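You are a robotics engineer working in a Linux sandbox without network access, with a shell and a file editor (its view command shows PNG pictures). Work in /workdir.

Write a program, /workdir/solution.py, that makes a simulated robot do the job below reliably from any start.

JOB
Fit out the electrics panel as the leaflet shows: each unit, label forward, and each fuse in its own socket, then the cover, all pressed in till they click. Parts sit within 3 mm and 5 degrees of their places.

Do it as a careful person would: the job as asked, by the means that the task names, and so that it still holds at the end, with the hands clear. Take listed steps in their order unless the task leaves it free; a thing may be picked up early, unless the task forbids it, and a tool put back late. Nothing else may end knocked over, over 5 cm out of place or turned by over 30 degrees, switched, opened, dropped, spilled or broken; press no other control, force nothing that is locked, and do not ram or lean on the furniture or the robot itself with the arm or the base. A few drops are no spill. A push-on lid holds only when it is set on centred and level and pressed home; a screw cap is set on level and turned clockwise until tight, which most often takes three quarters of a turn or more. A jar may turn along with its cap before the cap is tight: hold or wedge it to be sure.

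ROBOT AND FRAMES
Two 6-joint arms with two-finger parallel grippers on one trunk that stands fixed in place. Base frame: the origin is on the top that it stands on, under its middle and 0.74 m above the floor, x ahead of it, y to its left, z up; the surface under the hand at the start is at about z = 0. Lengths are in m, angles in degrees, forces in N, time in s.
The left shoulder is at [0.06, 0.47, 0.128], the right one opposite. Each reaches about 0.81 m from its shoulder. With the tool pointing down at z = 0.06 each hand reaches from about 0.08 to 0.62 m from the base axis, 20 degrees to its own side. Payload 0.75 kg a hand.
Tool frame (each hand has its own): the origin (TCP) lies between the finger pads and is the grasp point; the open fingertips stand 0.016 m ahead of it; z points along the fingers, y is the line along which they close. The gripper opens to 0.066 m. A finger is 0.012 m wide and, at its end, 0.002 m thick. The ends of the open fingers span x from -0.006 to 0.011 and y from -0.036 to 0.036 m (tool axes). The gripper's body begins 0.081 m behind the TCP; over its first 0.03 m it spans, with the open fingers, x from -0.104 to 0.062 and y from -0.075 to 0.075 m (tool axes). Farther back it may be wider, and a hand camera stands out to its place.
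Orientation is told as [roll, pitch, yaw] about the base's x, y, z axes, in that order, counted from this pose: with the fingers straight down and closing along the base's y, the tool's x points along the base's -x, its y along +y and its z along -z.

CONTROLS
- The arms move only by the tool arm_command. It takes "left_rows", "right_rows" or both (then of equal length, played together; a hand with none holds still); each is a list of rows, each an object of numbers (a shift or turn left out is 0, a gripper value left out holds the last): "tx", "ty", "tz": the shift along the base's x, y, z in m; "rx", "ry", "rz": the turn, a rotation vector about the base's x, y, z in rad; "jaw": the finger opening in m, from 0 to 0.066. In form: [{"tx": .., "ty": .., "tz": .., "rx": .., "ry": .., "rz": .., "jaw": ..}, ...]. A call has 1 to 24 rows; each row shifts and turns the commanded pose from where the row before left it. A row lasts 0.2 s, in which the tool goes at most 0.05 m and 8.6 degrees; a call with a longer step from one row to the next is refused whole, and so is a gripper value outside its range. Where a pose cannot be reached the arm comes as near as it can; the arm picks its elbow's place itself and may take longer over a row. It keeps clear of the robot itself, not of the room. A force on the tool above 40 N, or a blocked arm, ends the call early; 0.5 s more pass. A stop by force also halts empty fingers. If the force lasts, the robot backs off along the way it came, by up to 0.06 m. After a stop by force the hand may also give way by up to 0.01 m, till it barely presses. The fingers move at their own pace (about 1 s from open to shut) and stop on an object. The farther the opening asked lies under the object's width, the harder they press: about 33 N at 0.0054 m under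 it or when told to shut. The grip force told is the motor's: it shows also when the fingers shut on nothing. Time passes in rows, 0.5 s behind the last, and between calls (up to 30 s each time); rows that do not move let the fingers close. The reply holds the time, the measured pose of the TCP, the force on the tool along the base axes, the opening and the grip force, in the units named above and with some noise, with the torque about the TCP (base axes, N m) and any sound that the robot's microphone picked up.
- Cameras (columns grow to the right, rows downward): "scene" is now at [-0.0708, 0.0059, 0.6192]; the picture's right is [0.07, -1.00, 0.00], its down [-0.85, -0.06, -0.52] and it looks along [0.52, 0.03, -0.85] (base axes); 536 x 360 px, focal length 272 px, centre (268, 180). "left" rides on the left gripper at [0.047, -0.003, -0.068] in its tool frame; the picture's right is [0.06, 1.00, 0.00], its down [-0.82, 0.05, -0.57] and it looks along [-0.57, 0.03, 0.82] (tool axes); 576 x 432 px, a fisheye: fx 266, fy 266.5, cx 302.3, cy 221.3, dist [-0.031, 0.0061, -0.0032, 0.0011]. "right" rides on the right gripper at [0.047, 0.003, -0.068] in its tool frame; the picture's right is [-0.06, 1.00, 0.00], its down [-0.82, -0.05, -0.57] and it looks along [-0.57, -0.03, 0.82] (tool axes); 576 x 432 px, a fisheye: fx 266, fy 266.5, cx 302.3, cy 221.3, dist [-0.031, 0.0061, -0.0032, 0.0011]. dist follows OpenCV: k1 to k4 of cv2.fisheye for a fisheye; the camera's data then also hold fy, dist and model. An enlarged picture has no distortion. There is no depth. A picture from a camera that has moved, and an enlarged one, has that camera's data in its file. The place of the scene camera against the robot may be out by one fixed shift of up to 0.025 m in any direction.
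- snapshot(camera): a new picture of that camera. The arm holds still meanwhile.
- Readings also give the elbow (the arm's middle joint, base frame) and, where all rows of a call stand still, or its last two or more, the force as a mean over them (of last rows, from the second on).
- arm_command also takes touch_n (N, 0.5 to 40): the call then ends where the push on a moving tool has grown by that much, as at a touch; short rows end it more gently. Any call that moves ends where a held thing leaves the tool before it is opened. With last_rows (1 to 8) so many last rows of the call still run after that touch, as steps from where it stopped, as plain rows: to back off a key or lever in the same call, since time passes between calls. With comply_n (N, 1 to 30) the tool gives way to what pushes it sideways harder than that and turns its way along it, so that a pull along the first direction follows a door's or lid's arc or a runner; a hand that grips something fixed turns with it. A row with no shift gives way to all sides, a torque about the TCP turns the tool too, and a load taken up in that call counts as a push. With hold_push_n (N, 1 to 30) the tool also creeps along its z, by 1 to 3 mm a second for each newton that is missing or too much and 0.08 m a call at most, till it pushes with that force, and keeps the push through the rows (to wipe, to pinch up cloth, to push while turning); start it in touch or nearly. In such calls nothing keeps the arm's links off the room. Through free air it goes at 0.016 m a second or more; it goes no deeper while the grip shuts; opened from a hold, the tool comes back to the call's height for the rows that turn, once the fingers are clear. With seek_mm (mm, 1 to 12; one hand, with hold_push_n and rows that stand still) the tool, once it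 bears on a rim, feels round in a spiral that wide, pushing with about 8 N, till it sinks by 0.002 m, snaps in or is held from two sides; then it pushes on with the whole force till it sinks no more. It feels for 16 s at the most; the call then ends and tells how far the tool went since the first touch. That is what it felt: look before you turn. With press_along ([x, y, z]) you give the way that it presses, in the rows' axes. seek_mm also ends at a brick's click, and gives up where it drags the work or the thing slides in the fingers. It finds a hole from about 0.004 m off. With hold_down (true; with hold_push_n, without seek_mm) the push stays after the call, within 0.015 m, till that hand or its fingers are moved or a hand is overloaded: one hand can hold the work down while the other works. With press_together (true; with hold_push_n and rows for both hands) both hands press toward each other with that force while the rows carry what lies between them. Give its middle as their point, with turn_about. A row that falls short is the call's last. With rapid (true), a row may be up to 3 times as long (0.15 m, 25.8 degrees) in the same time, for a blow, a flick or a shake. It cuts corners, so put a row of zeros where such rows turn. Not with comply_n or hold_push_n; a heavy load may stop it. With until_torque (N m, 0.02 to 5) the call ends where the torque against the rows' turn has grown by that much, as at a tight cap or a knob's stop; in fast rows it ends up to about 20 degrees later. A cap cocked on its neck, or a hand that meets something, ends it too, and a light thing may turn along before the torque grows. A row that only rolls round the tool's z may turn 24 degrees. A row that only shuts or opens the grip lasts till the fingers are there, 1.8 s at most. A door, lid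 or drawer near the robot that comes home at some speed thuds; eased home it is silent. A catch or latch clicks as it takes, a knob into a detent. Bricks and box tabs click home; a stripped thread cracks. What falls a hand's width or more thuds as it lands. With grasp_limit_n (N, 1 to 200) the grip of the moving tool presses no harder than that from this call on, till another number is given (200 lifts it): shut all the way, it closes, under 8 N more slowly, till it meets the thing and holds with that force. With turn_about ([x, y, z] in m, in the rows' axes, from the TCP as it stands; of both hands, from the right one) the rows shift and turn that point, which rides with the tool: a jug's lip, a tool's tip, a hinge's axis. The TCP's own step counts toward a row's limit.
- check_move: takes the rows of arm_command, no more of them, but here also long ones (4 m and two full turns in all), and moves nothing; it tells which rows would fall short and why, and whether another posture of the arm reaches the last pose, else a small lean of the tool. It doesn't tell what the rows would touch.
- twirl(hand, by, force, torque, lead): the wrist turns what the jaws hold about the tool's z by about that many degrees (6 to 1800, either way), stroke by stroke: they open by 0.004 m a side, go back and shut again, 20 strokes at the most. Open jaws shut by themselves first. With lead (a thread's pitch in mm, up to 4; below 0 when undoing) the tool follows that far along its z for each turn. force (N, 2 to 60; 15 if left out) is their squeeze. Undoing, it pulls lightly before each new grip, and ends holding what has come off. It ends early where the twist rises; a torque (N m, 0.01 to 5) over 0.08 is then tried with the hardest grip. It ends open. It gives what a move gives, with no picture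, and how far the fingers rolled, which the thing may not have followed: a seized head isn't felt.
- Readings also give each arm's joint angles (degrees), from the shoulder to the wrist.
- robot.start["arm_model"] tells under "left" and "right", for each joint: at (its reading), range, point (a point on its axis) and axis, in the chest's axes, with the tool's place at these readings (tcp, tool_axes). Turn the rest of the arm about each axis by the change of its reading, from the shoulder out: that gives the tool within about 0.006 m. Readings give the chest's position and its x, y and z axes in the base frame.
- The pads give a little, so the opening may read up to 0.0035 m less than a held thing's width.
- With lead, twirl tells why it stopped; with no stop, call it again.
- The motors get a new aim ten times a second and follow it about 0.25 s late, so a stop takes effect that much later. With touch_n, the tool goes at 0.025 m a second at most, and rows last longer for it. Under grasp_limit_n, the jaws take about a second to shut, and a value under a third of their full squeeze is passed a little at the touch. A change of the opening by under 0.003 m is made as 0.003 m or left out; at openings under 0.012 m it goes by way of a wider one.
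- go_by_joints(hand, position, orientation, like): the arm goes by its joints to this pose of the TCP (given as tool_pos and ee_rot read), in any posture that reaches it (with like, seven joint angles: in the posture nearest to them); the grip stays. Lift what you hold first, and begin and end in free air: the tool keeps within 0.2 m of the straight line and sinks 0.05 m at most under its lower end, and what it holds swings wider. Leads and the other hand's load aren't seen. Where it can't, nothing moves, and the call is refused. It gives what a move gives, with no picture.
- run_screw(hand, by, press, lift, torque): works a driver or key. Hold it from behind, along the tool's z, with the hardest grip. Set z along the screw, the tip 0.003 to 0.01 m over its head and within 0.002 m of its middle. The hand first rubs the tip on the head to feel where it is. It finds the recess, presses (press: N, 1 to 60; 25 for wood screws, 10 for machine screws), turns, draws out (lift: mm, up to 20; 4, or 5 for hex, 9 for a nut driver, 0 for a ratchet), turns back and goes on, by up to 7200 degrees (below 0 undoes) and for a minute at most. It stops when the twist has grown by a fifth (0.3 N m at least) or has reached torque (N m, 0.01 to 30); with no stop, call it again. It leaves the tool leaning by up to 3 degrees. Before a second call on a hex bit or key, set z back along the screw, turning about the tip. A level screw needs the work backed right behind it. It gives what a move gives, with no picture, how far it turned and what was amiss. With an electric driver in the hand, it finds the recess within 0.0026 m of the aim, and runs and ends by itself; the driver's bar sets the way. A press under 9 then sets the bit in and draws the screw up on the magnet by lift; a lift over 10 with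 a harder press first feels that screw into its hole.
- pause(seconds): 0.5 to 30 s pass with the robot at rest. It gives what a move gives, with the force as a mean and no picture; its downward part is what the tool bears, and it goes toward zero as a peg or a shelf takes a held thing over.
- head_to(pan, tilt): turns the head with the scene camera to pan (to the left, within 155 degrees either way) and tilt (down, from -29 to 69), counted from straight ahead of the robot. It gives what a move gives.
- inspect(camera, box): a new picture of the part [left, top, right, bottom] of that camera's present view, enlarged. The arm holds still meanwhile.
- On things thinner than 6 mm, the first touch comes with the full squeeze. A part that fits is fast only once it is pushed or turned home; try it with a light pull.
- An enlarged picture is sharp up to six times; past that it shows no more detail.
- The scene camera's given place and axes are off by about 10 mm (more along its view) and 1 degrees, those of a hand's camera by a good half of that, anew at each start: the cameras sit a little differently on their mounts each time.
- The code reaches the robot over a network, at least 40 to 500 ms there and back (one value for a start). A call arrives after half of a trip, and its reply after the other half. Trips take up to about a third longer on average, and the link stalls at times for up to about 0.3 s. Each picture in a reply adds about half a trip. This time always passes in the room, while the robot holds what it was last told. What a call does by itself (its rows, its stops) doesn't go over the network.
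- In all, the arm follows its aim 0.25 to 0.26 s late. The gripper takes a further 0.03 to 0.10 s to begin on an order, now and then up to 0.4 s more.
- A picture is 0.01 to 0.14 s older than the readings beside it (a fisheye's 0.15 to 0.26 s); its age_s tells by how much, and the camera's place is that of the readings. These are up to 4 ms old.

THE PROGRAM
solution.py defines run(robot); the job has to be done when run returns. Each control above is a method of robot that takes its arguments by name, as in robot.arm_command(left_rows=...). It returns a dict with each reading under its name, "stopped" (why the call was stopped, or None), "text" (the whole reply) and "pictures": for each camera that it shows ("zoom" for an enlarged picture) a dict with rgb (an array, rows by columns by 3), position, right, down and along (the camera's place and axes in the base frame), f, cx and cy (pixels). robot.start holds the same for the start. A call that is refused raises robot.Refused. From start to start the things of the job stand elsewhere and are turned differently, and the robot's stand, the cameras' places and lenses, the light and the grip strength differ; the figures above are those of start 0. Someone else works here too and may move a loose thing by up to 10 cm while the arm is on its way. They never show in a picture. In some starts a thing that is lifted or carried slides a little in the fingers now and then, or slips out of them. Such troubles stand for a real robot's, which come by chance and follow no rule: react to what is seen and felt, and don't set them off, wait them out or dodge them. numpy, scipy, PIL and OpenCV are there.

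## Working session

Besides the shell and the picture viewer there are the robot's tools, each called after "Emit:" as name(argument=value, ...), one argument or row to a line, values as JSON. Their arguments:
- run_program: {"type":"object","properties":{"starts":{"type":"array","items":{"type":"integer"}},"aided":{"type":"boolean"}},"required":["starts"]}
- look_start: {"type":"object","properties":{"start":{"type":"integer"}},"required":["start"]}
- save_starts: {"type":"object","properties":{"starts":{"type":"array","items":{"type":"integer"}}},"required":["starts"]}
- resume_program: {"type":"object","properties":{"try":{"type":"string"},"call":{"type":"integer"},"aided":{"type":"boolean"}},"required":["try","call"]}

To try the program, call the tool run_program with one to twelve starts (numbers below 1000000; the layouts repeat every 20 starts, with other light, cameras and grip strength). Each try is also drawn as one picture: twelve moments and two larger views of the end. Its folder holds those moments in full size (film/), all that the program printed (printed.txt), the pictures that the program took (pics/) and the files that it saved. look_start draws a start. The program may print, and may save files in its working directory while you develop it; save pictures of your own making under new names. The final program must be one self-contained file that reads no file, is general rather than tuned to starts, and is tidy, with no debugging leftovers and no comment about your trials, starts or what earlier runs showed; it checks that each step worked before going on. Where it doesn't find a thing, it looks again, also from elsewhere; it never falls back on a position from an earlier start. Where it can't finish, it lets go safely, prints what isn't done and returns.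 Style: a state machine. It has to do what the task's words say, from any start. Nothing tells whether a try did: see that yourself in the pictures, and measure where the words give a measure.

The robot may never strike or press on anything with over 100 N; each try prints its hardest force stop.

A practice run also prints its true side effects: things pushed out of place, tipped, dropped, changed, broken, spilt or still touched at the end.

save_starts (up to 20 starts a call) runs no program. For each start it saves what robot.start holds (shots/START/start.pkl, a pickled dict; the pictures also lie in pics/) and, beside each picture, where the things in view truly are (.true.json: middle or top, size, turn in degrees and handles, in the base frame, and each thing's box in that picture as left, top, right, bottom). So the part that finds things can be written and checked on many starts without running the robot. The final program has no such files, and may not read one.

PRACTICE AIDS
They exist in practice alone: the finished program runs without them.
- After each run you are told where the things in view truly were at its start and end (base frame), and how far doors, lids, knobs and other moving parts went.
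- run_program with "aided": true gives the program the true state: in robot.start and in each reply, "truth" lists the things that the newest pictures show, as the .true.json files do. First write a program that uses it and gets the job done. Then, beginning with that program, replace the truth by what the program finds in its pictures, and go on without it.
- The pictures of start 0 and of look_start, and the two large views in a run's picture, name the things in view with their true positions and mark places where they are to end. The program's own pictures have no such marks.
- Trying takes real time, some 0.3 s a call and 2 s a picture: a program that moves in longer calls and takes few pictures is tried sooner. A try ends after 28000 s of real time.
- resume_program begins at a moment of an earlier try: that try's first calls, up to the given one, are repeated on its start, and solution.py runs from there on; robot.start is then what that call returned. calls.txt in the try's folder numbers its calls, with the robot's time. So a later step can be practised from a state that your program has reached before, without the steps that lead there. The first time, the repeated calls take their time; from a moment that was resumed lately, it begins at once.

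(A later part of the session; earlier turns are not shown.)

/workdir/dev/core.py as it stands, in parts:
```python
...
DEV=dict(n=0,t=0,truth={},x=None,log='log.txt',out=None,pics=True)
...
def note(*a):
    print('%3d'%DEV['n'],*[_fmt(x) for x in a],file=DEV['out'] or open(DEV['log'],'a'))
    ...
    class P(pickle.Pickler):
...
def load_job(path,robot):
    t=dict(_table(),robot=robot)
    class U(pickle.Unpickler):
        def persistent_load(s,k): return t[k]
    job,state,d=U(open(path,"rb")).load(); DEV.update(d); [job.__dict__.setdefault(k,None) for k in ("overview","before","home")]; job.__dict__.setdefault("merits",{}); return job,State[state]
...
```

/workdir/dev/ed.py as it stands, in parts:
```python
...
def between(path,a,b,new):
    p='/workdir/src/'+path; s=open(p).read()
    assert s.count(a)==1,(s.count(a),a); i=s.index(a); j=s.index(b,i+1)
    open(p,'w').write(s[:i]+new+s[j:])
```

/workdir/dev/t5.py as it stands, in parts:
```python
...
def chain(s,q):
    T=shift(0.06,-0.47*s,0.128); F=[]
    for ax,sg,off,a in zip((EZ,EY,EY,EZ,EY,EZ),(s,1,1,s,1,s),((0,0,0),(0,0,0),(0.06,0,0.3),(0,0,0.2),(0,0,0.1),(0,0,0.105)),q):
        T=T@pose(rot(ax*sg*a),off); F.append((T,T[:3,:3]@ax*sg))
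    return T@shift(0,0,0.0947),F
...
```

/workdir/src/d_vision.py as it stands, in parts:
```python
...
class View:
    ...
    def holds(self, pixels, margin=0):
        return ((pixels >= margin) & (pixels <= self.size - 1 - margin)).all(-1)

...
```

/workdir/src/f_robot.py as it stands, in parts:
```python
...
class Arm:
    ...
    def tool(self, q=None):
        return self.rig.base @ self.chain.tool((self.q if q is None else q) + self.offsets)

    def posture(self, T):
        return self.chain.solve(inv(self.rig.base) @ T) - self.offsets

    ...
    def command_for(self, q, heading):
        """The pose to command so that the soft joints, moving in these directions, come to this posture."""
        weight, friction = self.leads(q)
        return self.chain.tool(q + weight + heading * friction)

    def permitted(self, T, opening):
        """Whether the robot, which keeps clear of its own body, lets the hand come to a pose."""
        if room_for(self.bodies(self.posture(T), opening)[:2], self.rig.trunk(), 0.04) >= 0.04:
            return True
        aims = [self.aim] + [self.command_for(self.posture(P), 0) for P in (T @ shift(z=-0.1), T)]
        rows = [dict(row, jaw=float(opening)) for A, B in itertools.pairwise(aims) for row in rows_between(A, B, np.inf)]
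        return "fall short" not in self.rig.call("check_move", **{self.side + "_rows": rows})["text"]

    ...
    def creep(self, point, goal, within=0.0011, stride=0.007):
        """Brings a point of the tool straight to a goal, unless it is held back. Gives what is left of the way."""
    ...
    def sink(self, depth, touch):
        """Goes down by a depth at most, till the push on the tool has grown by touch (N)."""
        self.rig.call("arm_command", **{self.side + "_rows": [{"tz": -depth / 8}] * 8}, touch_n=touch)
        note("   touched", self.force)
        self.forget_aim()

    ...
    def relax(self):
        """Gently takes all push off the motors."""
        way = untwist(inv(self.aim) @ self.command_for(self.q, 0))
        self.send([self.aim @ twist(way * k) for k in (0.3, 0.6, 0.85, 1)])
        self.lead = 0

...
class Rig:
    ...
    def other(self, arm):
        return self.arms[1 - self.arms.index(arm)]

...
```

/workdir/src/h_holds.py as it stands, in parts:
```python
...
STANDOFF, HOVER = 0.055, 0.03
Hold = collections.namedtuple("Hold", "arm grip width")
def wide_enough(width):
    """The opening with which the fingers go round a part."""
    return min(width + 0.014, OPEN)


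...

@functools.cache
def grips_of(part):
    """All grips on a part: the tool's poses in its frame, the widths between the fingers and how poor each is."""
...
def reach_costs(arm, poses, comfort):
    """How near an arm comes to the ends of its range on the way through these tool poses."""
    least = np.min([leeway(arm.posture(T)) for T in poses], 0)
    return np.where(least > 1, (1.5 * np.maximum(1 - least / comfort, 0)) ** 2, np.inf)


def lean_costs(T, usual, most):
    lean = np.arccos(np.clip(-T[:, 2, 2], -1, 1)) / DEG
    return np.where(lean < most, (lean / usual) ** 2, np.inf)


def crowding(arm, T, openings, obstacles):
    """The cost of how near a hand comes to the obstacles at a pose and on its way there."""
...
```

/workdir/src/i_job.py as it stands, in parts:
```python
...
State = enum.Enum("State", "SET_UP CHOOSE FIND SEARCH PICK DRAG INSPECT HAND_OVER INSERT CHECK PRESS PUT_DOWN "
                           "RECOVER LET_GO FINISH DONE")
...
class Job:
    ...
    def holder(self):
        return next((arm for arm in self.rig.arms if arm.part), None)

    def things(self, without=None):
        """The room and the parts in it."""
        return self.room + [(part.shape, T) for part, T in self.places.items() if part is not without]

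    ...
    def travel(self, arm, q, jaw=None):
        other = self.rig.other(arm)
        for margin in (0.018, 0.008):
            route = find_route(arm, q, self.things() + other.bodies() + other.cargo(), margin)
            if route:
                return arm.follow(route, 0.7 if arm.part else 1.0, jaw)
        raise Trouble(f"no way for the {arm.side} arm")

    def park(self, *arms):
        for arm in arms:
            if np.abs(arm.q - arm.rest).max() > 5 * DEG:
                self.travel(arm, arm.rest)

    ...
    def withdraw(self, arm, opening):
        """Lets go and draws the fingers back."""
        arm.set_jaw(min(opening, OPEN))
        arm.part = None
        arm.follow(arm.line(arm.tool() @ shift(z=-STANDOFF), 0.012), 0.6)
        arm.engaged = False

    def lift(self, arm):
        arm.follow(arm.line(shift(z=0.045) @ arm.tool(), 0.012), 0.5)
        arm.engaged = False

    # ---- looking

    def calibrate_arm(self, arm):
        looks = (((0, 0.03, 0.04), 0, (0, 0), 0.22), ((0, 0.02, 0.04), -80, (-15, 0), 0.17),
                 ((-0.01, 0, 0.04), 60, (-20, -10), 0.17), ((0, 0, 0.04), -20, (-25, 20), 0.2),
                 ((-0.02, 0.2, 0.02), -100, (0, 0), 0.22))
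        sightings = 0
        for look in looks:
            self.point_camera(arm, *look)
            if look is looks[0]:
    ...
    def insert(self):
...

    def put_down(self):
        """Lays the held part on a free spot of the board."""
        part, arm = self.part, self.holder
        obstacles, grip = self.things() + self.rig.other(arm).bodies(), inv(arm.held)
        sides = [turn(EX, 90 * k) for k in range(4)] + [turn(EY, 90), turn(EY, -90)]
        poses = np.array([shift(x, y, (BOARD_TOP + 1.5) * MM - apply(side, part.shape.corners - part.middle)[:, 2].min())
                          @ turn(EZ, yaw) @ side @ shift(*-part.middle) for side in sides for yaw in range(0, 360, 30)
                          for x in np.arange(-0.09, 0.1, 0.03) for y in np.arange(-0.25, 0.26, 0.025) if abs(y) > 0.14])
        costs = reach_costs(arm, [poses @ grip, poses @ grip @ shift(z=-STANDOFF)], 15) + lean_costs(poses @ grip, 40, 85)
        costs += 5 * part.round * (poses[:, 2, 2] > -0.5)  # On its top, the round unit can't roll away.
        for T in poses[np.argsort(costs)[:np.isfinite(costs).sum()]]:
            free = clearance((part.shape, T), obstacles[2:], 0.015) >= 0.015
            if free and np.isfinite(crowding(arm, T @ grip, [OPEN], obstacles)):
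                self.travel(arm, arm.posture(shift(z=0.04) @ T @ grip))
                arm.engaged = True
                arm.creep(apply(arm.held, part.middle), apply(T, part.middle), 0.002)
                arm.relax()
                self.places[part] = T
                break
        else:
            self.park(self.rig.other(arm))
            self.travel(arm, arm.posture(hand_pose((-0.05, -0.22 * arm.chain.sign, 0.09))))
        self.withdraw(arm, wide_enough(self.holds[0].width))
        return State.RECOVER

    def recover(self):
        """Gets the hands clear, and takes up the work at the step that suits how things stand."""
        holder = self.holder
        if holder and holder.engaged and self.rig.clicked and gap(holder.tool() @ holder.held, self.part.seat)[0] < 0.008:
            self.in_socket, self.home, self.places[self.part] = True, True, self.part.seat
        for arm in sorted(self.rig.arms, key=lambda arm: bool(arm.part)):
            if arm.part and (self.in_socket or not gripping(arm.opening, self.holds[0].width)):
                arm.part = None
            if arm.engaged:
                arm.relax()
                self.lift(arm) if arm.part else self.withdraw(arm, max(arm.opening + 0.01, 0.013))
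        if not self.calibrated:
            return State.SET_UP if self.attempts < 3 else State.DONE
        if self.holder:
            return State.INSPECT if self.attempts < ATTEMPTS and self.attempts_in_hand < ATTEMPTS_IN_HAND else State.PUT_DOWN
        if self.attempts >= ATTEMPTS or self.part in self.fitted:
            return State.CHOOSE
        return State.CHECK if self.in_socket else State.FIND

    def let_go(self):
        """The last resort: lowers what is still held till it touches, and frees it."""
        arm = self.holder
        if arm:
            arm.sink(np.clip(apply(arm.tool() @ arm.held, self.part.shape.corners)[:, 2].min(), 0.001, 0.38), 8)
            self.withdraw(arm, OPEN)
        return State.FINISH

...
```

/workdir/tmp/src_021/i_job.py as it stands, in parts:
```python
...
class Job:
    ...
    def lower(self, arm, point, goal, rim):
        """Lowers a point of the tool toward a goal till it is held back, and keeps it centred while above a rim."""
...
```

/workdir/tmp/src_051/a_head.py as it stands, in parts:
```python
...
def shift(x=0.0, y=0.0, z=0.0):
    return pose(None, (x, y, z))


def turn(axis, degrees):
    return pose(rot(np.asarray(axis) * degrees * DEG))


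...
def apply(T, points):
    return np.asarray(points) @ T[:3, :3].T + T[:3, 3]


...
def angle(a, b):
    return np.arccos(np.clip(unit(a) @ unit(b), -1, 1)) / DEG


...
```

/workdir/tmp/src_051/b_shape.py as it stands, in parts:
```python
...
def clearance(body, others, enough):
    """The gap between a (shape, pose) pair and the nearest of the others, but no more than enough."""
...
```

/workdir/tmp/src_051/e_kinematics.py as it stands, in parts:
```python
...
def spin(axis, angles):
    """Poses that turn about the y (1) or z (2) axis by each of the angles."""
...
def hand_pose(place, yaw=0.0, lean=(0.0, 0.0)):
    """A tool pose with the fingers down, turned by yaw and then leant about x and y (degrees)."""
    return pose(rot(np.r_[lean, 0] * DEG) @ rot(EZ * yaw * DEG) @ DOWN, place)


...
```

```bash
cd /workdir; cut -c1-150 runs/056_start509/log.txt | grep -v "creep\|slid?" | head -50
```

```text
271 ===== FIND flasher relay 0 real 0
272 overview flasher relay ()
276 changes ([-0.23 0.02 0.02] [0.06 -0.08 0.02] [0.16 0.03 0.02])
277 zoom flasher relay 1.07 [-242 11 14]
277    truth  flasher relay est-true [0.47 0.31 -0.52] tilt 89.8/90 yaw 151.8/152 true-seat [-216 -57 -48]
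277 ===== PICK flasher relay 0 real 10
277 ===== DRAG flasher relay 0 real 10
279 plan flasher relay 1.49 4 -0.30 -0.30 [0.00 0.00] ((right [0.00 -1.00 0.00] [1.00 0.00 0.00] [0.00 0.00 28]) (left [0.00 -0.00 -1.00] [-0.00 -1.00
374    TEXT left hand would fall short: row 1, 2 (row 1: joint 6 at its end (1 is at the shoulder); short by 0.098 m and 47.0 degrees; another posture
383    TEXT left hand would fall short: row 1, 2 (row 1: joint 6 at its end (1 is at the shoulder); short by 0.125 m and 55.0 degrees; another posture
385    TEXT left hand would fall short: row 1, 2 (row 1: joint 6 at its end (1 is at the shoulder); short by 0.081 m and 37.0 degrees; another posture
387    TEXT left hand would fall short: row 1, 2 (row 1: joint 6 at its end (1 is at the shoulder); short by 0.089 m and 44.0 degrees; another posture
389    TEXT left hand would fall short: row 1, 2 (row 1: joint 6 at its end (1 is at the shoulder); short by 0.102 m and 48.0 degrees; another posture
395    TEXT left hand would fall short: row 1, 2 (row 1: joint 6 at its end (1 is at the shoulder); short by 0.061 m and 25.0 degrees; another posture
397    TEXT left hand would fall short: row 1, 2 (row 1: joint 6 at its end (1 is at the shoulder); short by 0.069 m and 30.0 degrees; another posture
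399    TEXT left hand would fall short: row 1, 2 (row 1: joint 6 at its end (1 is at the shoulder); short by 0.079 m and 34.0 degrees; another posture
402    TEXT left hand would fall short: row 1, 2 (row 1: joint 6 at its end (1 is at the shoulder); short by 0.095 m and 37.0 degrees; another posture
409    TEXT left hand would fall short: row 1, 2 (row 1: joint 6 at its end (1 is at the shoulder); short by 0.074 m and 25.0 degrees; another posture
411    TEXT left hand would fall short: row 1, 2 (row 1: joint 6 at its end (1 is at the shoulder); short by 0.093 m and 30.0 degrees; another posture
412    TEXT left hand would fall short: row 1, 2 (row 1: joint 6 at its end (1 is at the shoulder); short by 0.074 m and 28.0 degrees; another posture
417    TEXT left hand would fall short: row 1, 2 (row 1: joint 6 at its end (1 is at the shoulder); short by 0.054 m and 18.0 degrees; another posture
418    TEXT left hand would fall short: row 1, 2 (row 1: joint 6 at its end (1 is at the shoulder); short by 0.063 m and 18.0 degrees; another posture
419    TEXT left hand would fall short: row 1, 2 (row 1: joint 6 at its end (1 is at the shoulder); short by 0.048 m and 15.0 degrees; another posture
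420    TEXT left hand would fall short: row 2 (row 2: the arm would meet the robot's body; short by 0.012 m and 0.0 degrees; no clear posture reaches 
422    TEXT left hand would fall short: row 2 (row 2: the arm would meet the robot's body; short by 0.01 m and 0.0 degrees; no clear posture reaches t
426 look right 0.83 0.49 [-1.40 -3.83 0.47 -2.12 -1.28 0.00]
426    truth  flasher relay est-true [2.28 -0.14 -3.04] tilt 87.7/90 yaw 150.5/152 true-seat [-216 -57 -48]
426 drag right [-237 16 27] [33 62 0.00]
432    dragged [30 61 -14] [-3.80 -12 -0.40]
434 ===== RECOVER flasher relay 556.10 real 58
434 ===== FIND flasher relay 556.10 real 58
437 overview flasher relay (0.78)
438 zoom flasher relay 1.22 [-238 22 13]
438    truth  flasher relay est-true [0.69 0.53 -1.71] tilt 90.6/90 yaw -27.8/153 true-seat [-212 -47 -48]
438 ===== PICK flasher relay 562.50 real 66
439    TEXT left hand would fall short: row 2 (row 2: the arm would meet the robot's body; short by 0.006 m and 0.0 degrees; no clear posture reaches 
440    TEXT left hand would fall short: row 2 (row 2: the arm would meet the robot's body; short by 0.006 m and 0.0 degrees; no clear posture reaches 
441    TEXT left hand would fall short: row 2 (row 2: the arm would meet the robot's body; short by 0.028 m and 0.0 degrees; no clear posture reaches 
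442    TEXT left hand would fall short: row 2 (row 2: the arm would meet the robot's body; short by 0.028 m and 0.0 degrees; no clear posture reaches 
443    TEXT left hand would fall short: row 2 (row 2: the arm would meet the robot's body; short by 0.028 m and 0.0 degrees; no clear posture reaches 
444    TEXT left hand would fall short: row 2 (row 2: the arm would meet the robot's body; short by 0.028 m and 0.0 degrees; no clear posture reaches 
445    TEXT left hand would fall short: row 2 (row 2: the arm would meet the robot's body; short by 0.013 m and 0.0 degrees; no clear posture reaches 
446    TEXT left hand would fall short: row 2 (row 2: the arm would meet the robot's body; short by 0.013 m and 0.0 degrees; no clear posture reaches 
449    TEXT left hand would fall short: row 2 (row 2: the arm would meet the robot's body; short by 0.017 m and 0.0 degrees; no clear posture reaches 
450    TEXT left hand would fall short: row 2 (row 2: the arm would meet the robot's body; short by 0.017 m and 0.0 degrees; no clear posture reaches 
450 plan flasher relay 4.83 204 0.51 0.06 [0.23 0.00 0.00] ((right [0.48 0.84 -0.26] [-0.87 0.50 0.00] [0.00 0.00 38]) (left [-0.61 0.35 0.71] [-0.50 
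452 look right 1.12 0.68 [0.80 0.68 -0.53 -0.42 -0.14 0.00]
452    truth  flasher relay est-true [0.41 0.06 -0.97] tilt 90.8/90 yaw -27.6/153 true-seat [-212 -47 -48]
454 look right 1.12 0.69 [0.60 0.33 0.13 0.19 -0.10 -0.00]
454    truth  flasher relay est-true [0.67 0.07 -1.55] tilt 90.6/90 yaw -27.4/153 true-seat [-212 -47 -48]
```

```bash
cd /workdir/dev; python - <<'E'
from ed import *
edit('f_robot.py','''        aims = [self.aim] + [self.command_for(self.posture(P), 0) for P in (T @ shift(z=-0.1), T)]
''','''        way = [*np.linspace(self.q, self.posture(T @ shift(z=-STANDOFF)), 5)[1:], self.posture(T)]
        aims = [self.aim] + [self.command_for(q, 0) for q in way]
''')
E
cd ..; grep -n "===== .* flasher" runs/053_start511/log.txt; cat > tmp/cfg.py <<'E'
resume='053_start511/ckpt/265.pkl'
def edit(job,state):
    job.holder.held=job.holder.held@job.part.flip
    job.todo=[]
E
```

```text
320:249 ===== FIND flasher relay 413.50 real 357
328:251 ===== PICK flasher relay 413.50 real 363
342:265 ===== INSPECT flasher relay 438.70 real 380
355:270 ===== HAND_OVER flasher relay 445.90 real 389
370:291 ===== INSPECT flasher relay 483.60 real 419
377:292 ===== INSERT flasher relay 483.60 real 422
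410:319 ===== CHECK flasher relay 521.30 real 460
413:321 ===== CHOOSE flasher relay 526.40 real 464
```

Emit:
resume_program(
  try="053_start511",
  call=265,
  aided=true,
)

```text
start 511: the program ran to its end; ended at 582 s after 76 calls; force stops 0; side effects: none; picture: runs/057_start511/film.png
truly, at the start (base frame, m): ignition unit middle [0.411, 0.093, 0.026], turned 100.0 degrees; voltage regulator middle [0.284, 0.308, 0.023], turned -179.0 degrees; starter relay middle [0.471, 0.213, 0.014], turned -8.0 degrees; flasher relay middle [0.304, -0.228, 0.029], turned 47.0 degrees; red fuse middle [0.214, -0.16, 0.029], turned -90.0 degrees; blue fuse middle [0.279, 0.165, 0.029], turned -90.0 degrees; yellow fuse middle [0.214, -0.205, 0.029], turned -90.0 degrees; fuse cover middle [0.112, 0.074, 0.017], turned 76.0 degrees; electrics panel middle [0.295, 0.0, 0.034], turned -90.0 degrees; electrics board middle [0.294, 0.0, 0.014], turned -90.0 degrees; electrics leaflet middle [0.566, -0.019, 0.133], turned -90.0 degrees
truly, at the end (base frame, m): ignition unit middle [0.324, 0.062, 0.069], turned -90.0 degrees; voltage regulator middle [0.324, -0.014, 0.067], turned -90.0 degrees; starter relay middle [0.324, -0.074, 0.061], turned -91.0 degrees; flasher relay middle [0.268, 0.068, 0.063], turned -90.0 degrees; red fuse middle [0.214, -0.16, 0.029], turned -90.0 degrees; blue fuse middle [0.279, 0.165, 0.029], turned -90.0 degrees; yellow fuse middle [0.214, -0.205, 0.029], turned -90.0 degrees; fuse cover middle [0.112, 0.074, 0.017], turned 76.0 degrees
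inspect: the key of the flasher relay doesn't show: its plug may be at the other end
Not done: red fuse, blue fuse, yellow fuse, fuse cover
```

```bash
cd /workdir; cut -c1-150 runs/057_start511/log.txt | grep  "=====\|TROUBLE\|key\|show\|check" | head -40;  cat > tmp/cfg.py <<'E'
resume='053_start511/ckpt/265.pkl'
def edit(job,state):
    job.todo=[]
    return State.PUT_DOWN
E
```

```text
265 ===== INSPECT flasher relay 0 real 0
270 key flasher relay [-0.02 -0.12 0.01 -0.07 -0.16 -0.09 -0.07 -0.10 -0.01 -0.05 -0.16 -0.08] [0.01 0.00 0.00 0.00 0.01 0.00 0.03 0.04 0.02 0.05 0.00
270 show 0.91 0.01 [-1.13 0.45 3.21 -0.37 0.84 67]
273 key flasher relay [-0.32 -0.01 -0.10 0.01 -0.13 -0.23 -0.29 -0.20 -0.08 -0.13 -0.21 -0.27] [0.00 0.00 0.00 0.00 0.00 0.00 0.00 0.00 0.58 0.00 0.00
273 show 0.85 0.01 [-0.09 3.59 5.67 -1.14 1.01 92]
278 key flasher relay [-0.02 -0.22 -0.19 -0.06 -0.24 -0.17 -0.26 -0.27 -0.16 0.02 -0.00 -0.04] [0.00 0.01 0.00 0.02 0.00 0.01 0.01 0.00 0.02 0.00 0.02
278 show 0.83 0.02 [-0.93 -1.38 3.59 -0.47 0.24 -94]
283 key flasher relay [-0.21 -0.13 -0.22 -0.09 0.05 -0.07 -0.05 -0.11 -0.22 -0.18 -0.19 -0.19] [0.00 0.00 0.00 0.00 0.00 0.02 0.00 0.01 0.00 0.00 0.00
283 show 0.72 0.05 [-0.67 -1.98 -0.05 -0.57 -0.01 116]
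283 TROUBLE the key of the flasher relay doesn't show: its plug may be at the other end
283 ===== RECOVER flasher relay 484.00 real 67
283 ===== INSPECT flasher relay 484.00 real 67
289 key flasher relay [0.20 -0.28 -0.43 -0.51 -0.45 -0.20 -0.20 -0.37 -0.39 -0.51 -0.43 0.09] [0.50 0.00 0.15 0.01 0.14 0.00 0.00 0.00 0.22 0.01 0.17 
289 show 0.71 0.20 [1.87 -0.16 6.55 0.05 -0.34 -1.13]
289 ===== HAND_OVER flasher relay 500.60 real 92
309 ===== INSPECT flasher relay 537.00 real 133
312 ===== INSERT flasher relay 544.50 real 143
339 ===== CHECK flasher relay 576.80 real 193
341 check flasher relay 0.76 104.50 [0.02 0.06 0.18 0.01 -0.05 -0.01]
341 ===== CHOOSE flasher relay 581.60 real 198
341 ===== FINISH flasher relay 581.60 real 198
```

Emit:
resume_program(
  try="053_start511",
  call=265,
  aided=true,
)

```text
start 511: the program ran to its end; ended at 1064 s after 352 calls; force stops 0; side effects: loom flasher on the floor; picture: runs/058_start511/film.png
truly, at the start (base frame, m): ignition unit middle [0.411, 0.093, 0.026], turned 100.0 degrees; voltage regulator middle [0.284, 0.308, 0.023], turned -179.0 degrees; starter relay middle [0.471, 0.213, 0.014], turned -8.0 degrees; flasher relay middle [0.304, -0.228, 0.029], turned 47.0 degrees; red fuse middle [0.214, -0.16, 0.029], turned -90.0 degrees; blue fuse middle [0.279, 0.165, 0.029], turned -90.0 degrees; yellow fuse middle [0.214, -0.205, 0.029], turned -90.0 degrees; fuse cover middle [0.112, 0.074, 0.017], turned 76.0 degrees; electrics panel middle [0.295, 0.0, 0.034], turned -90.0 degrees; electrics board middle [0.294, 0.0, 0.014], turned -90.0 degrees; electrics leaflet middle [0.566, -0.019, 0.133], turned -90.0 degrees
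truly, at the end (base frame, m): ignition unit middle [0.324, 0.062, 0.069], turned -90.0 degrees; voltage regulator middle [0.324, -0.014, 0.067], turned -90.0 degrees; starter relay middle [0.324, -0.074, 0.061], turned -91.0 degrees; red fuse middle [0.214, -0.16, 0.029], turned -90.0 degrees; yellow fuse middle [0.214, -0.205, 0.029], turned -90.0 degrees; fuse cover middle [0.112, 0.074, 0.017], turned 76.0 degrees
search: the flasher relay isn't in sight
search: the flasher relay isn't in sight
search: the flasher relay isn't in sight
search: the flasher relay isn't in sight
search: the flasher relay isn't in sight
search: the flasher relay isn't in sight
Not done: flasher relay, red fuse, blue fuse, yellow fuse, fuse cover
```

```bash
cd /workdir; cut -c1-150 runs/058_start511/log.txt | grep -v "slid?" | head -30
```

```text
265 ===== PUT_DOWN flasher relay 0 real 0
268    TEXT heard: thud, thud, thud, thud
268 ===== RECOVER flasher relay 446.80 real 7
268 ===== FIND flasher relay 446.80 real 7
270 overview flasher relay ()
274 changes ([0.02 -0.23 0.02] [-0.08 -0.21 0.02] [-0.03 -0.07 0.02])
275 zoom flasher relay 0.36 [-26 237 49]
275    truth  flasher relay est-true [-338 440 774] tilt 80.8/90 yaw -179.5/-88 true-seat [338 -271 -788]
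276 zoom flasher relay 0.15 [29 -206 42]
276    truth  flasher relay est-true [-283 -2.95 767] tilt 131.1/90 yaw -17.6/-88 true-seat [338 -271 -788]
277 zoom flasher relay 0.20 [-81 -207 34]
277    truth  flasher relay est-true [-394 -4.48 759] tilt 0.2/90 yaw 160.7/-88 true-seat [338 -271 -788]
278 zoom flasher relay 0.22 [-57 -73 54]
278    truth  flasher relay est-true [-370 130 779] tilt 63.9/90 yaw 167.8/-88 true-seat [338 -271 -788]
279 zoom flasher relay 0.30 [-35 -256 39]
279    truth  flasher relay est-true [-347 -53 764] tilt 70.2/90 yaw -156.2/-88 true-seat [338 -271 -788]
280 zoom flasher relay 0.24 [49 -198 43]
280    truth  flasher relay est-true [-264 4.68 768] tilt 112.8/90 yaw 143.3/-88 true-seat [338 -271 -788]
281 zoom flasher relay 0.34 [44 168 42]
281    truth  flasher relay est-true [-269 371 767] tilt 73.0/90 yaw -7.9/-88 true-seat [338 -271 -788]
282 zoom flasher relay 0.17 [-85 -189 43]
282    truth  flasher relay est-true [-397 14 768] tilt 143.7/90 yaw -69.5/-88 true-seat [338 -271 -788]
283 zoom flasher relay 0.24 [-85 -159 34]
283    truth  flasher relay est-true [-398 44 759] tilt 89.8/90 yaw 2.8/-88 true-seat [338 -271 -788]
284 zoom flasher relay 0.21 [-129 238 32]
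284    truth  flasher relay est-true [-442 441 757] tilt 114.7/90 yaw -113.4/-88 true-seat [338 -271 -788]
285 zoom flasher relay 0.16 [-27 167 40]
285    truth  flasher relay est-true [-340 370 765] tilt 138.3/90 yaw 23.7/-88 true-seat [338 -271 -788]
285 ===== SEARCH flasher relay 449.80 real 57
288 zoom flasher relay 0.38 [-19 243 36]
```

```bash
cd /workdir; grep -n "def put_down" -A26 src/i_job.py; cd dev; python - <<'E'
from ed import *
between('i_job.py','    def put_down(self):','    def recover(self','''    def put_down(self):
        """Lays the held part on a free spot of the board, or else feels its way down in front of the panel."""
        part, arm = self.part, self.holder
        self.park(self.rig.other(arm))
        grip, opening = inv(arm.held), wide_enough(self.holds[0].width)
        T = free_spot(part, Hold(arm, grip, self.holds[0].width), self.things())
        note("spot", T is not None and T[:3, 3] / MM)
        if T is None:
            self.travel(arm, arm.posture(hand_pose((-0.11, -0.06 * arm.chain.sign, 0.11))))
            self.lower(arm)
        else:
            self.travel(arm, arm.posture(shift(z=0.04) @ T @ grip))
            arm.engaged = True
            arm.creep(apply(arm.held, part.middle), apply(T, part.middle))
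            arm.relax()
            self.places[part] = T
        self.withdraw(arm, opening)
        return State.RECOVER

''')
edit('i_job.py','''            arm.sink(np.clip(apply(arm.tool() @ arm.held, self.part.shape.corners)[:, 2].min(), 0.001, 0.38), 8)
''','''            self.lower(arm)
''','''    # ---- looking
''','''    def lower(self, arm):
        """Lowers what a hand holds till it touches."""
        arm.engaged = True
        arm.sink(np.clip(apply(arm.tool() @ arm.held, self.part.shape.corners)[:, 2].min(), 0.001, 0.38), 8)

    # ---- looking
''')
edit('h_holds.py','''@functools.cache
def air():''','''def free_spot(part, hold, obstacles):
    """A pose in which a hand can lay a part on the board, clear of all else, or None. obstacles starts with table and board."""
    arm, grip, width = hold
    level = spin(2, np.arctan2(-grip[0, 1], grip[1, 1]) * part.round).T
    sides = [side @ level for side in [turn(EX, 90 * k) for k in range(4)] + [turn(EY, 90), turn(EY, -90)]]
    heights = [BOARD_TOP * MM - apply(side, part.shape.corners - part.middle)[:, 2].min() for side in sides]
    poses = np.array([shift(x, y, z) @ turn(EZ, yaw) @ side @ shift(*-part.middle)
                      for side, z in zip(sides, heights) for yaw in range(0, 360, 30)
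                      for x in np.arange(-0.09, 0.1, 0.03) for y in np.arange(-0.25, 0.26, 0.025) if abs(y) > 0.14])
    costs = reach_costs(arm, [poses @ grip, poses @ grip @ shift(z=-STANDOFF)], 15) + lean_costs(poses @ grip, 40, 85)
    for T in poses[np.argsort(costs)[:np.isfinite(costs).sum()]]:
        free = clearance((part.shape, T), obstacles[2:], 0.012) >= 0.012
        if free and np.isfinite(crowding(arm, shift(z=0.0015) @ T @ grip, [wide_enough(width)], obstacles)):
            return T
    return None


@functools.cache
def air():''')
E
cd ..; export OMP_NUM_THREADS=1 OPENBLAS_NUM_THREADS=1; cat > dev/t75.py <<'E'
# free spots for logged grips
from t18 import *
import io,glob,collections
from multiprocessing import Pool
class R: start=None
def one(f):
    job,st=load_job(f,R()); DEV['out']=io.StringIO()
    if st is not State.INSPECT or not job.holder: return None
    arm=job.holder; t=time.time(); Arm.permitted=lambda *a:True
    T=free_spot(job.part,Hold(arm,inv(arm.held),job.holds[0].width),job.things())
    return job.part.name,T is not None,time.time()-t,f,(None if T is None else (angle(-(T@inv(arm.held))[:3,2],EZ),(T@inv(arm.held))[2,1],T[2,2]))
if __name__=='__main__':
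    fs=[]
    for d in sorted(glob.glob('runs/04[28]*_start*')):
        fs+=['%s/ckpt/%03d.pkl'%(d,int(l.split()[0])) for l in open(d+'/log.txt') if '===== INSPECT' in l]
    with Pool(2) as P: Rr=[r for r in P.map(one,fs,4) if r]
    for p in PARTS:
        rs=[r for r in Rr if r[0]==p.name]; print(p.name,len(rs),sum(r[1] for r in rs),'max %.1fs'%max(r[2] for r in rs),[r[3][5:] for r in rs if not r[1]][:3])
    print(np.array([r[4] for r in Rr if r[0].startswith('flash') and r[1]]).T)
E
timeout 550 python dev/t75.py
```

```text
557:    def put_down(self):
558-        """Lays the held part on a free spot of the board."""
559-        part, arm = self.part, self.holder
560-        obstacles, grip = self.things() + self.rig.other(arm).bodies(), inv(arm.held)
561-        sides = [turn(EX, 90 * k) for k in range(4)] + [turn(EY, 90), turn(EY, -90)]
562-        poses = np.array([shift(x, y, (BOARD_TOP + 1.5) * MM - apply(side, part.shape.corners - part.middle)[:, 2].min())
563-                          @ turn(EZ, yaw) @ side @ shift(*-part.middle) for side in sides for yaw in range(0, 360, 30)
564-                          for x in np.arange(-0.09, 0.1, 0.03) for y in np.arange(-0.25, 0.26, 0.025) if abs(y) > 0.14])
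565-        costs = reach_costs(arm, [poses @ grip, poses @ grip @ shift(z=-STANDOFF)], 15) + lean_costs(poses @ grip, 40, 85)
566-        costs += 5 * part.round * (poses[:, 2, 2] > -0.5)  # On its top, the round unit can't roll away.
567-        for T in poses[np.argsort(costs)[:np.isfinite(costs).sum()]]:
568-            free = clearance((part.shape, T), obstacles[2:], 0.015) >= 0.015
569-            if free and np.isfinite(crowding(arm, T @ grip, [OPEN], obstacles)):
570-                self.travel(arm, arm.posture(shift(z=0.04) @ T @ grip))
571-                arm.engaged = True
572-                arm.creep(apply(arm.held, part.middle), apply(T, part.middle), 0.002)
573-                arm.relax()
574-                self.places[part] = T
575-                break
576-        else:
577-            self.park(self.rig.other(arm))
578-            self.travel(arm, arm.posture(hand_pose((-0.05, -0.22 * arm.chain.sign, 0.09))))
579-        self.withdraw(arm, wide_enough(self.holds[0].width))
580-        return State.RECOVER
581-
582-    def recover(self):
583-        """Gets the hands clear, and takes up the work at the step that suits how things stand."""
ignition unit 37 24 max 0.4s ['042_start338/ckpt/062.pkl', '042_start339/ckpt/062.pkl', '042_start340/ckpt/062.pkl']
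voltage regulator 33 33 max 0.1s []
starter relay 35 35 max 0.1s []
flasher relay 33 33 max 0.1s []
red fuse 16 16 max 0.1s []
blue fuse 16 16 max 0.1s []
yellow fuse 16 16 max 0.1s []
fuse cover 17 17 max 0.1s []
[[29.35  0.12  0.07  0.31  0.01  0.72  1.47  0.29 15.23  0.42  0.56  0.33  0.04  0.46  0.78  0.48 36.35 14.7   0.42  2.36  0.46  0.47  0.15  0.8   0.22  0.06  0.4  44.27  0.66  0.16  0.25  0.39  0.46]
 [-0.01  0.    0.    0.01 -0.   -0.01 -0.   -0.01 -0.    0.    0.    0.    0.   -0.01 -0.    0.01  0.   -0.01  0.   -0.    0.    0.    0.    0.    0.    0.    0.01  0.01 -0.01  0.    0.    0.   -0.  ]
 [-1.    1.    0.    1.    0.    1.    0.    1.    0.    1.    0.    1.    0.    1.    0.    1.    0.    1.    0.    0.    1.    0.    1.    0.    1.    0.    1.   -1.    1.    0.    1.    0.    1.  ]]
```

```bash
cd /workdir; export OMP_NUM_THREADS=1 OPENBLAS_NUM_THREADS=1; python - <<'E'
import sys; sys.path.insert(0,'dev')
from t75 import *
for f in ('042_start338/ckpt/062.pkl','042_start339/ckpt/062.pkl','042_start340/ckpt/062.pkl'):
    job,st=load_job('runs/'+f,R()); a=job.holder; g=inv(a.held); print(g[:3,:3].T.ravel(),g[:3,3]/MM,job.holds[0].width, (a.tool()@a.held)[2,:3])
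E
```

```text
[ 0.  0.  1. -0.  1. -0. -1. -0.  0.] [11.88 -0.01 29.92] 0.056 [1. 0. 0.]
[ 0.01  0.   -1.   -0.01 -1.   -0.   -1.    0.01 -0.01] [11.69 -0.09 38.81] 0.056 [ 1.   -0.01  0.02]
[-0.02 -0.   -1.    0.01 -1.    0.   -1.   -0.01  0.02] [16.74  0.07 36.86] 0.056 [ 1.  0. -0.]
```

```bash
cd /workdir/dev; python - <<'E'
from ed import *
edit('h_holds.py','''for x in np.arange(-0.09, 0.1, 0.03) for y in np.arange(-0.25, 0.26, 0.025) if abs(y) > 0.14])''',
'''for x in np.linspace(-0.11, 0.11, 9) for y in np.linspace(-0.26, 0.26, 21) if abs(y) > 0.14 or abs(x) > 0.1])''',
'''clearance((part.shape, T), obstacles[2:], 0.012) >= 0.012''','''clearance((part.shape, T), obstacles[2:], 0.01) >= 0.01''',
'''lean_costs(poses @ grip, 40, 85)
    for T in poses''','''lean_costs(poses @ grip, 40, 85)
    costs += np.abs(poses[:, :2, 3] / (0.14, 0.3)).max(1)
    for T in poses''')
E
cd ..; export OMP_NUM_THREADS=1 OPENBLAS_NUM_THREADS=1; timeout 550 python dev/t75.py | head -8; cat > tmp/cfg.py <<'E'
resume='053_start511/ckpt/265.pkl'
def edit(job,state):
    job.todo=[]
    first=Job.insert; seen=[]
    def insert(self):
        if seen: return first(self)
        seen.append(1); return State.PUT_DOWN
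    Job.insert=insert
    return State.PUT_DOWN
E
```

```text
ignition unit 37 37 max 0.2s []
voltage regulator 33 33 max 0.2s []
starter relay 35 35 max 0.2s []
flasher relay 33 33 max 0.2s []
red fuse 16 16 max 0.1s []
blue fuse 16 16 max 0.2s []
yellow fuse 16 16 max 0.2s []
fuse cover 17 17 max 0.2s []
```

Emit:
resume_program(
  try="053_start511",
  call=265,
  aided=true,
)

```text
start 511: the program ran to its end; ended at 656 s after 144 calls; force stops 0; side effects: none; picture: runs/059_start511/film.png
truly, at the start (base frame, m): ignition unit middle [0.411, 0.093, 0.026], turned 100.0 degrees; voltage regulator middle [0.284, 0.308, 0.023], turned -179.0 degrees; starter relay middle [0.471, 0.213, 0.014], turned -8.0 degrees; flasher relay middle [0.304, -0.228, 0.029], turned 47.0 degrees; red fuse middle [0.214, -0.16, 0.029], turned -90.0 degrees; blue fuse middle [0.279, 0.165, 0.029], turned -90.0 degrees; yellow fuse middle [0.214, -0.205, 0.029], turned -90.0 degrees; fuse cover middle [0.112, 0.074, 0.017], turned 76.0 degrees; electrics panel middle [0.295, 0.0, 0.034], turned -90.0 degrees; electrics board middle [0.294, 0.0, 0.014], turned -90.0 degrees; electrics leaflet middle [0.566, -0.019, 0.133], turned -90.0 degrees
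truly, at the end (base frame, m): ignition unit middle [0.324, 0.062, 0.069], turned -90.0 degrees; voltage regulator middle [0.324, -0.014, 0.067], turned -90.0 degrees; starter relay middle [0.324, -0.074, 0.061], turned -91.0 degrees; flasher relay middle [0.268, 0.068, 0.063], turned -90.0 degrees; red fuse middle [0.214, -0.16, 0.029], turned -90.0 degrees; yellow fuse middle [0.214, -0.205, 0.029], turned -90.0 degrees; fuse cover middle [0.112, 0.074, 0.017], turned 76.0 degrees
pick: the flasher relay isn't where it seemed to be
Not done: red fuse, blue fuse, yellow fuse, fuse cover
```

```bash
cd /workdir; cut -c1-150 runs/059_start511/log.txt | grep -A1 "=====\|TROUBLE\|TEXT\|spot\|zoom" | grep -v "^--\|slid?\|plan\|overview" | head -50
```

```text
265 ===== PUT_DOWN flasher relay 0 real 0
265 spot [-38 -137 29]
267    creep -5 [-0.74 -1.53 -2.25] [-0.17 -1.08 -2.01]
275 ===== RECOVER flasher relay 450.80 real 7
275 ===== FIND flasher relay 450.80 real 7
278 zoom flasher relay 1.28 [-27 -158 25]
278    truth  flasher relay est-true [2.47 -0.61 -3.83] tilt 89.1/90 yaw -150.8/30 true-seat [-3.50 -225 -34]
278 ===== PICK flasher relay 454.80 real 11
292 ===== INSPECT flasher relay 476.30 real 25
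296 ===== HAND_OVER flasher relay 482.40 real 32
315 ===== INSPECT flasher relay 518.90 real 58
316 ===== INSERT flasher relay 518.90 real 59
316 ===== PUT_DOWN flasher relay 518.90 real 59
316 spot [-55 156 14]
319    creep -5 [-1.49 1.10 -1.85] [-1.11 0.80 -1.70]
327 ===== RECOVER flasher relay 537.40 real 70
327 ===== FIND flasher relay 537.40 real 70
330 zoom flasher relay 1.01 [-54 156 35]
330    truth  flasher relay est-true [2.05 0.64 -1.47] tilt 0.5/0 yaw 112.0/60 true-seat [-30 87 -27]
330 ===== PICK flasher relay 541.00 real 74
332 TROUBLE the flasher relay isn't where it seemed to be
332 ===== RECOVER flasher relay 546.70 real 78
332 ===== FIND flasher relay 546.70 real 78
339 zoom flasher relay 1.23 [-76 214 27]
339    truth  flasher relay est-true [1.52 0.78 -1.81] tilt 90.2/90 yaw -148.6/31 true-seat [-51 145 -34]
339 ===== PICK flasher relay 551.50 real 86
353 ===== INSPECT flasher relay 572.60 real 97
358 ===== HAND_OVER flasher relay 580.00 real 106
382 ===== INSPECT flasher relay 621.70 real 134
383 ===== INSERT flasher relay 621.70 real 136
403    TEXT heard: snap
403    push [-0.28 0.07 -8.15] [-0.40 -1.10 12] 0.31
407 ===== CHECK flasher relay 650.70 real 168
409 check flasher relay 0.72 104.50 [0.06 -0.04 0.24 0.03 -0.02 -0.21]
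409 ===== CHOOSE flasher relay 656.20 real 172
409 ===== FINISH flasher relay 656.20 real 172
```

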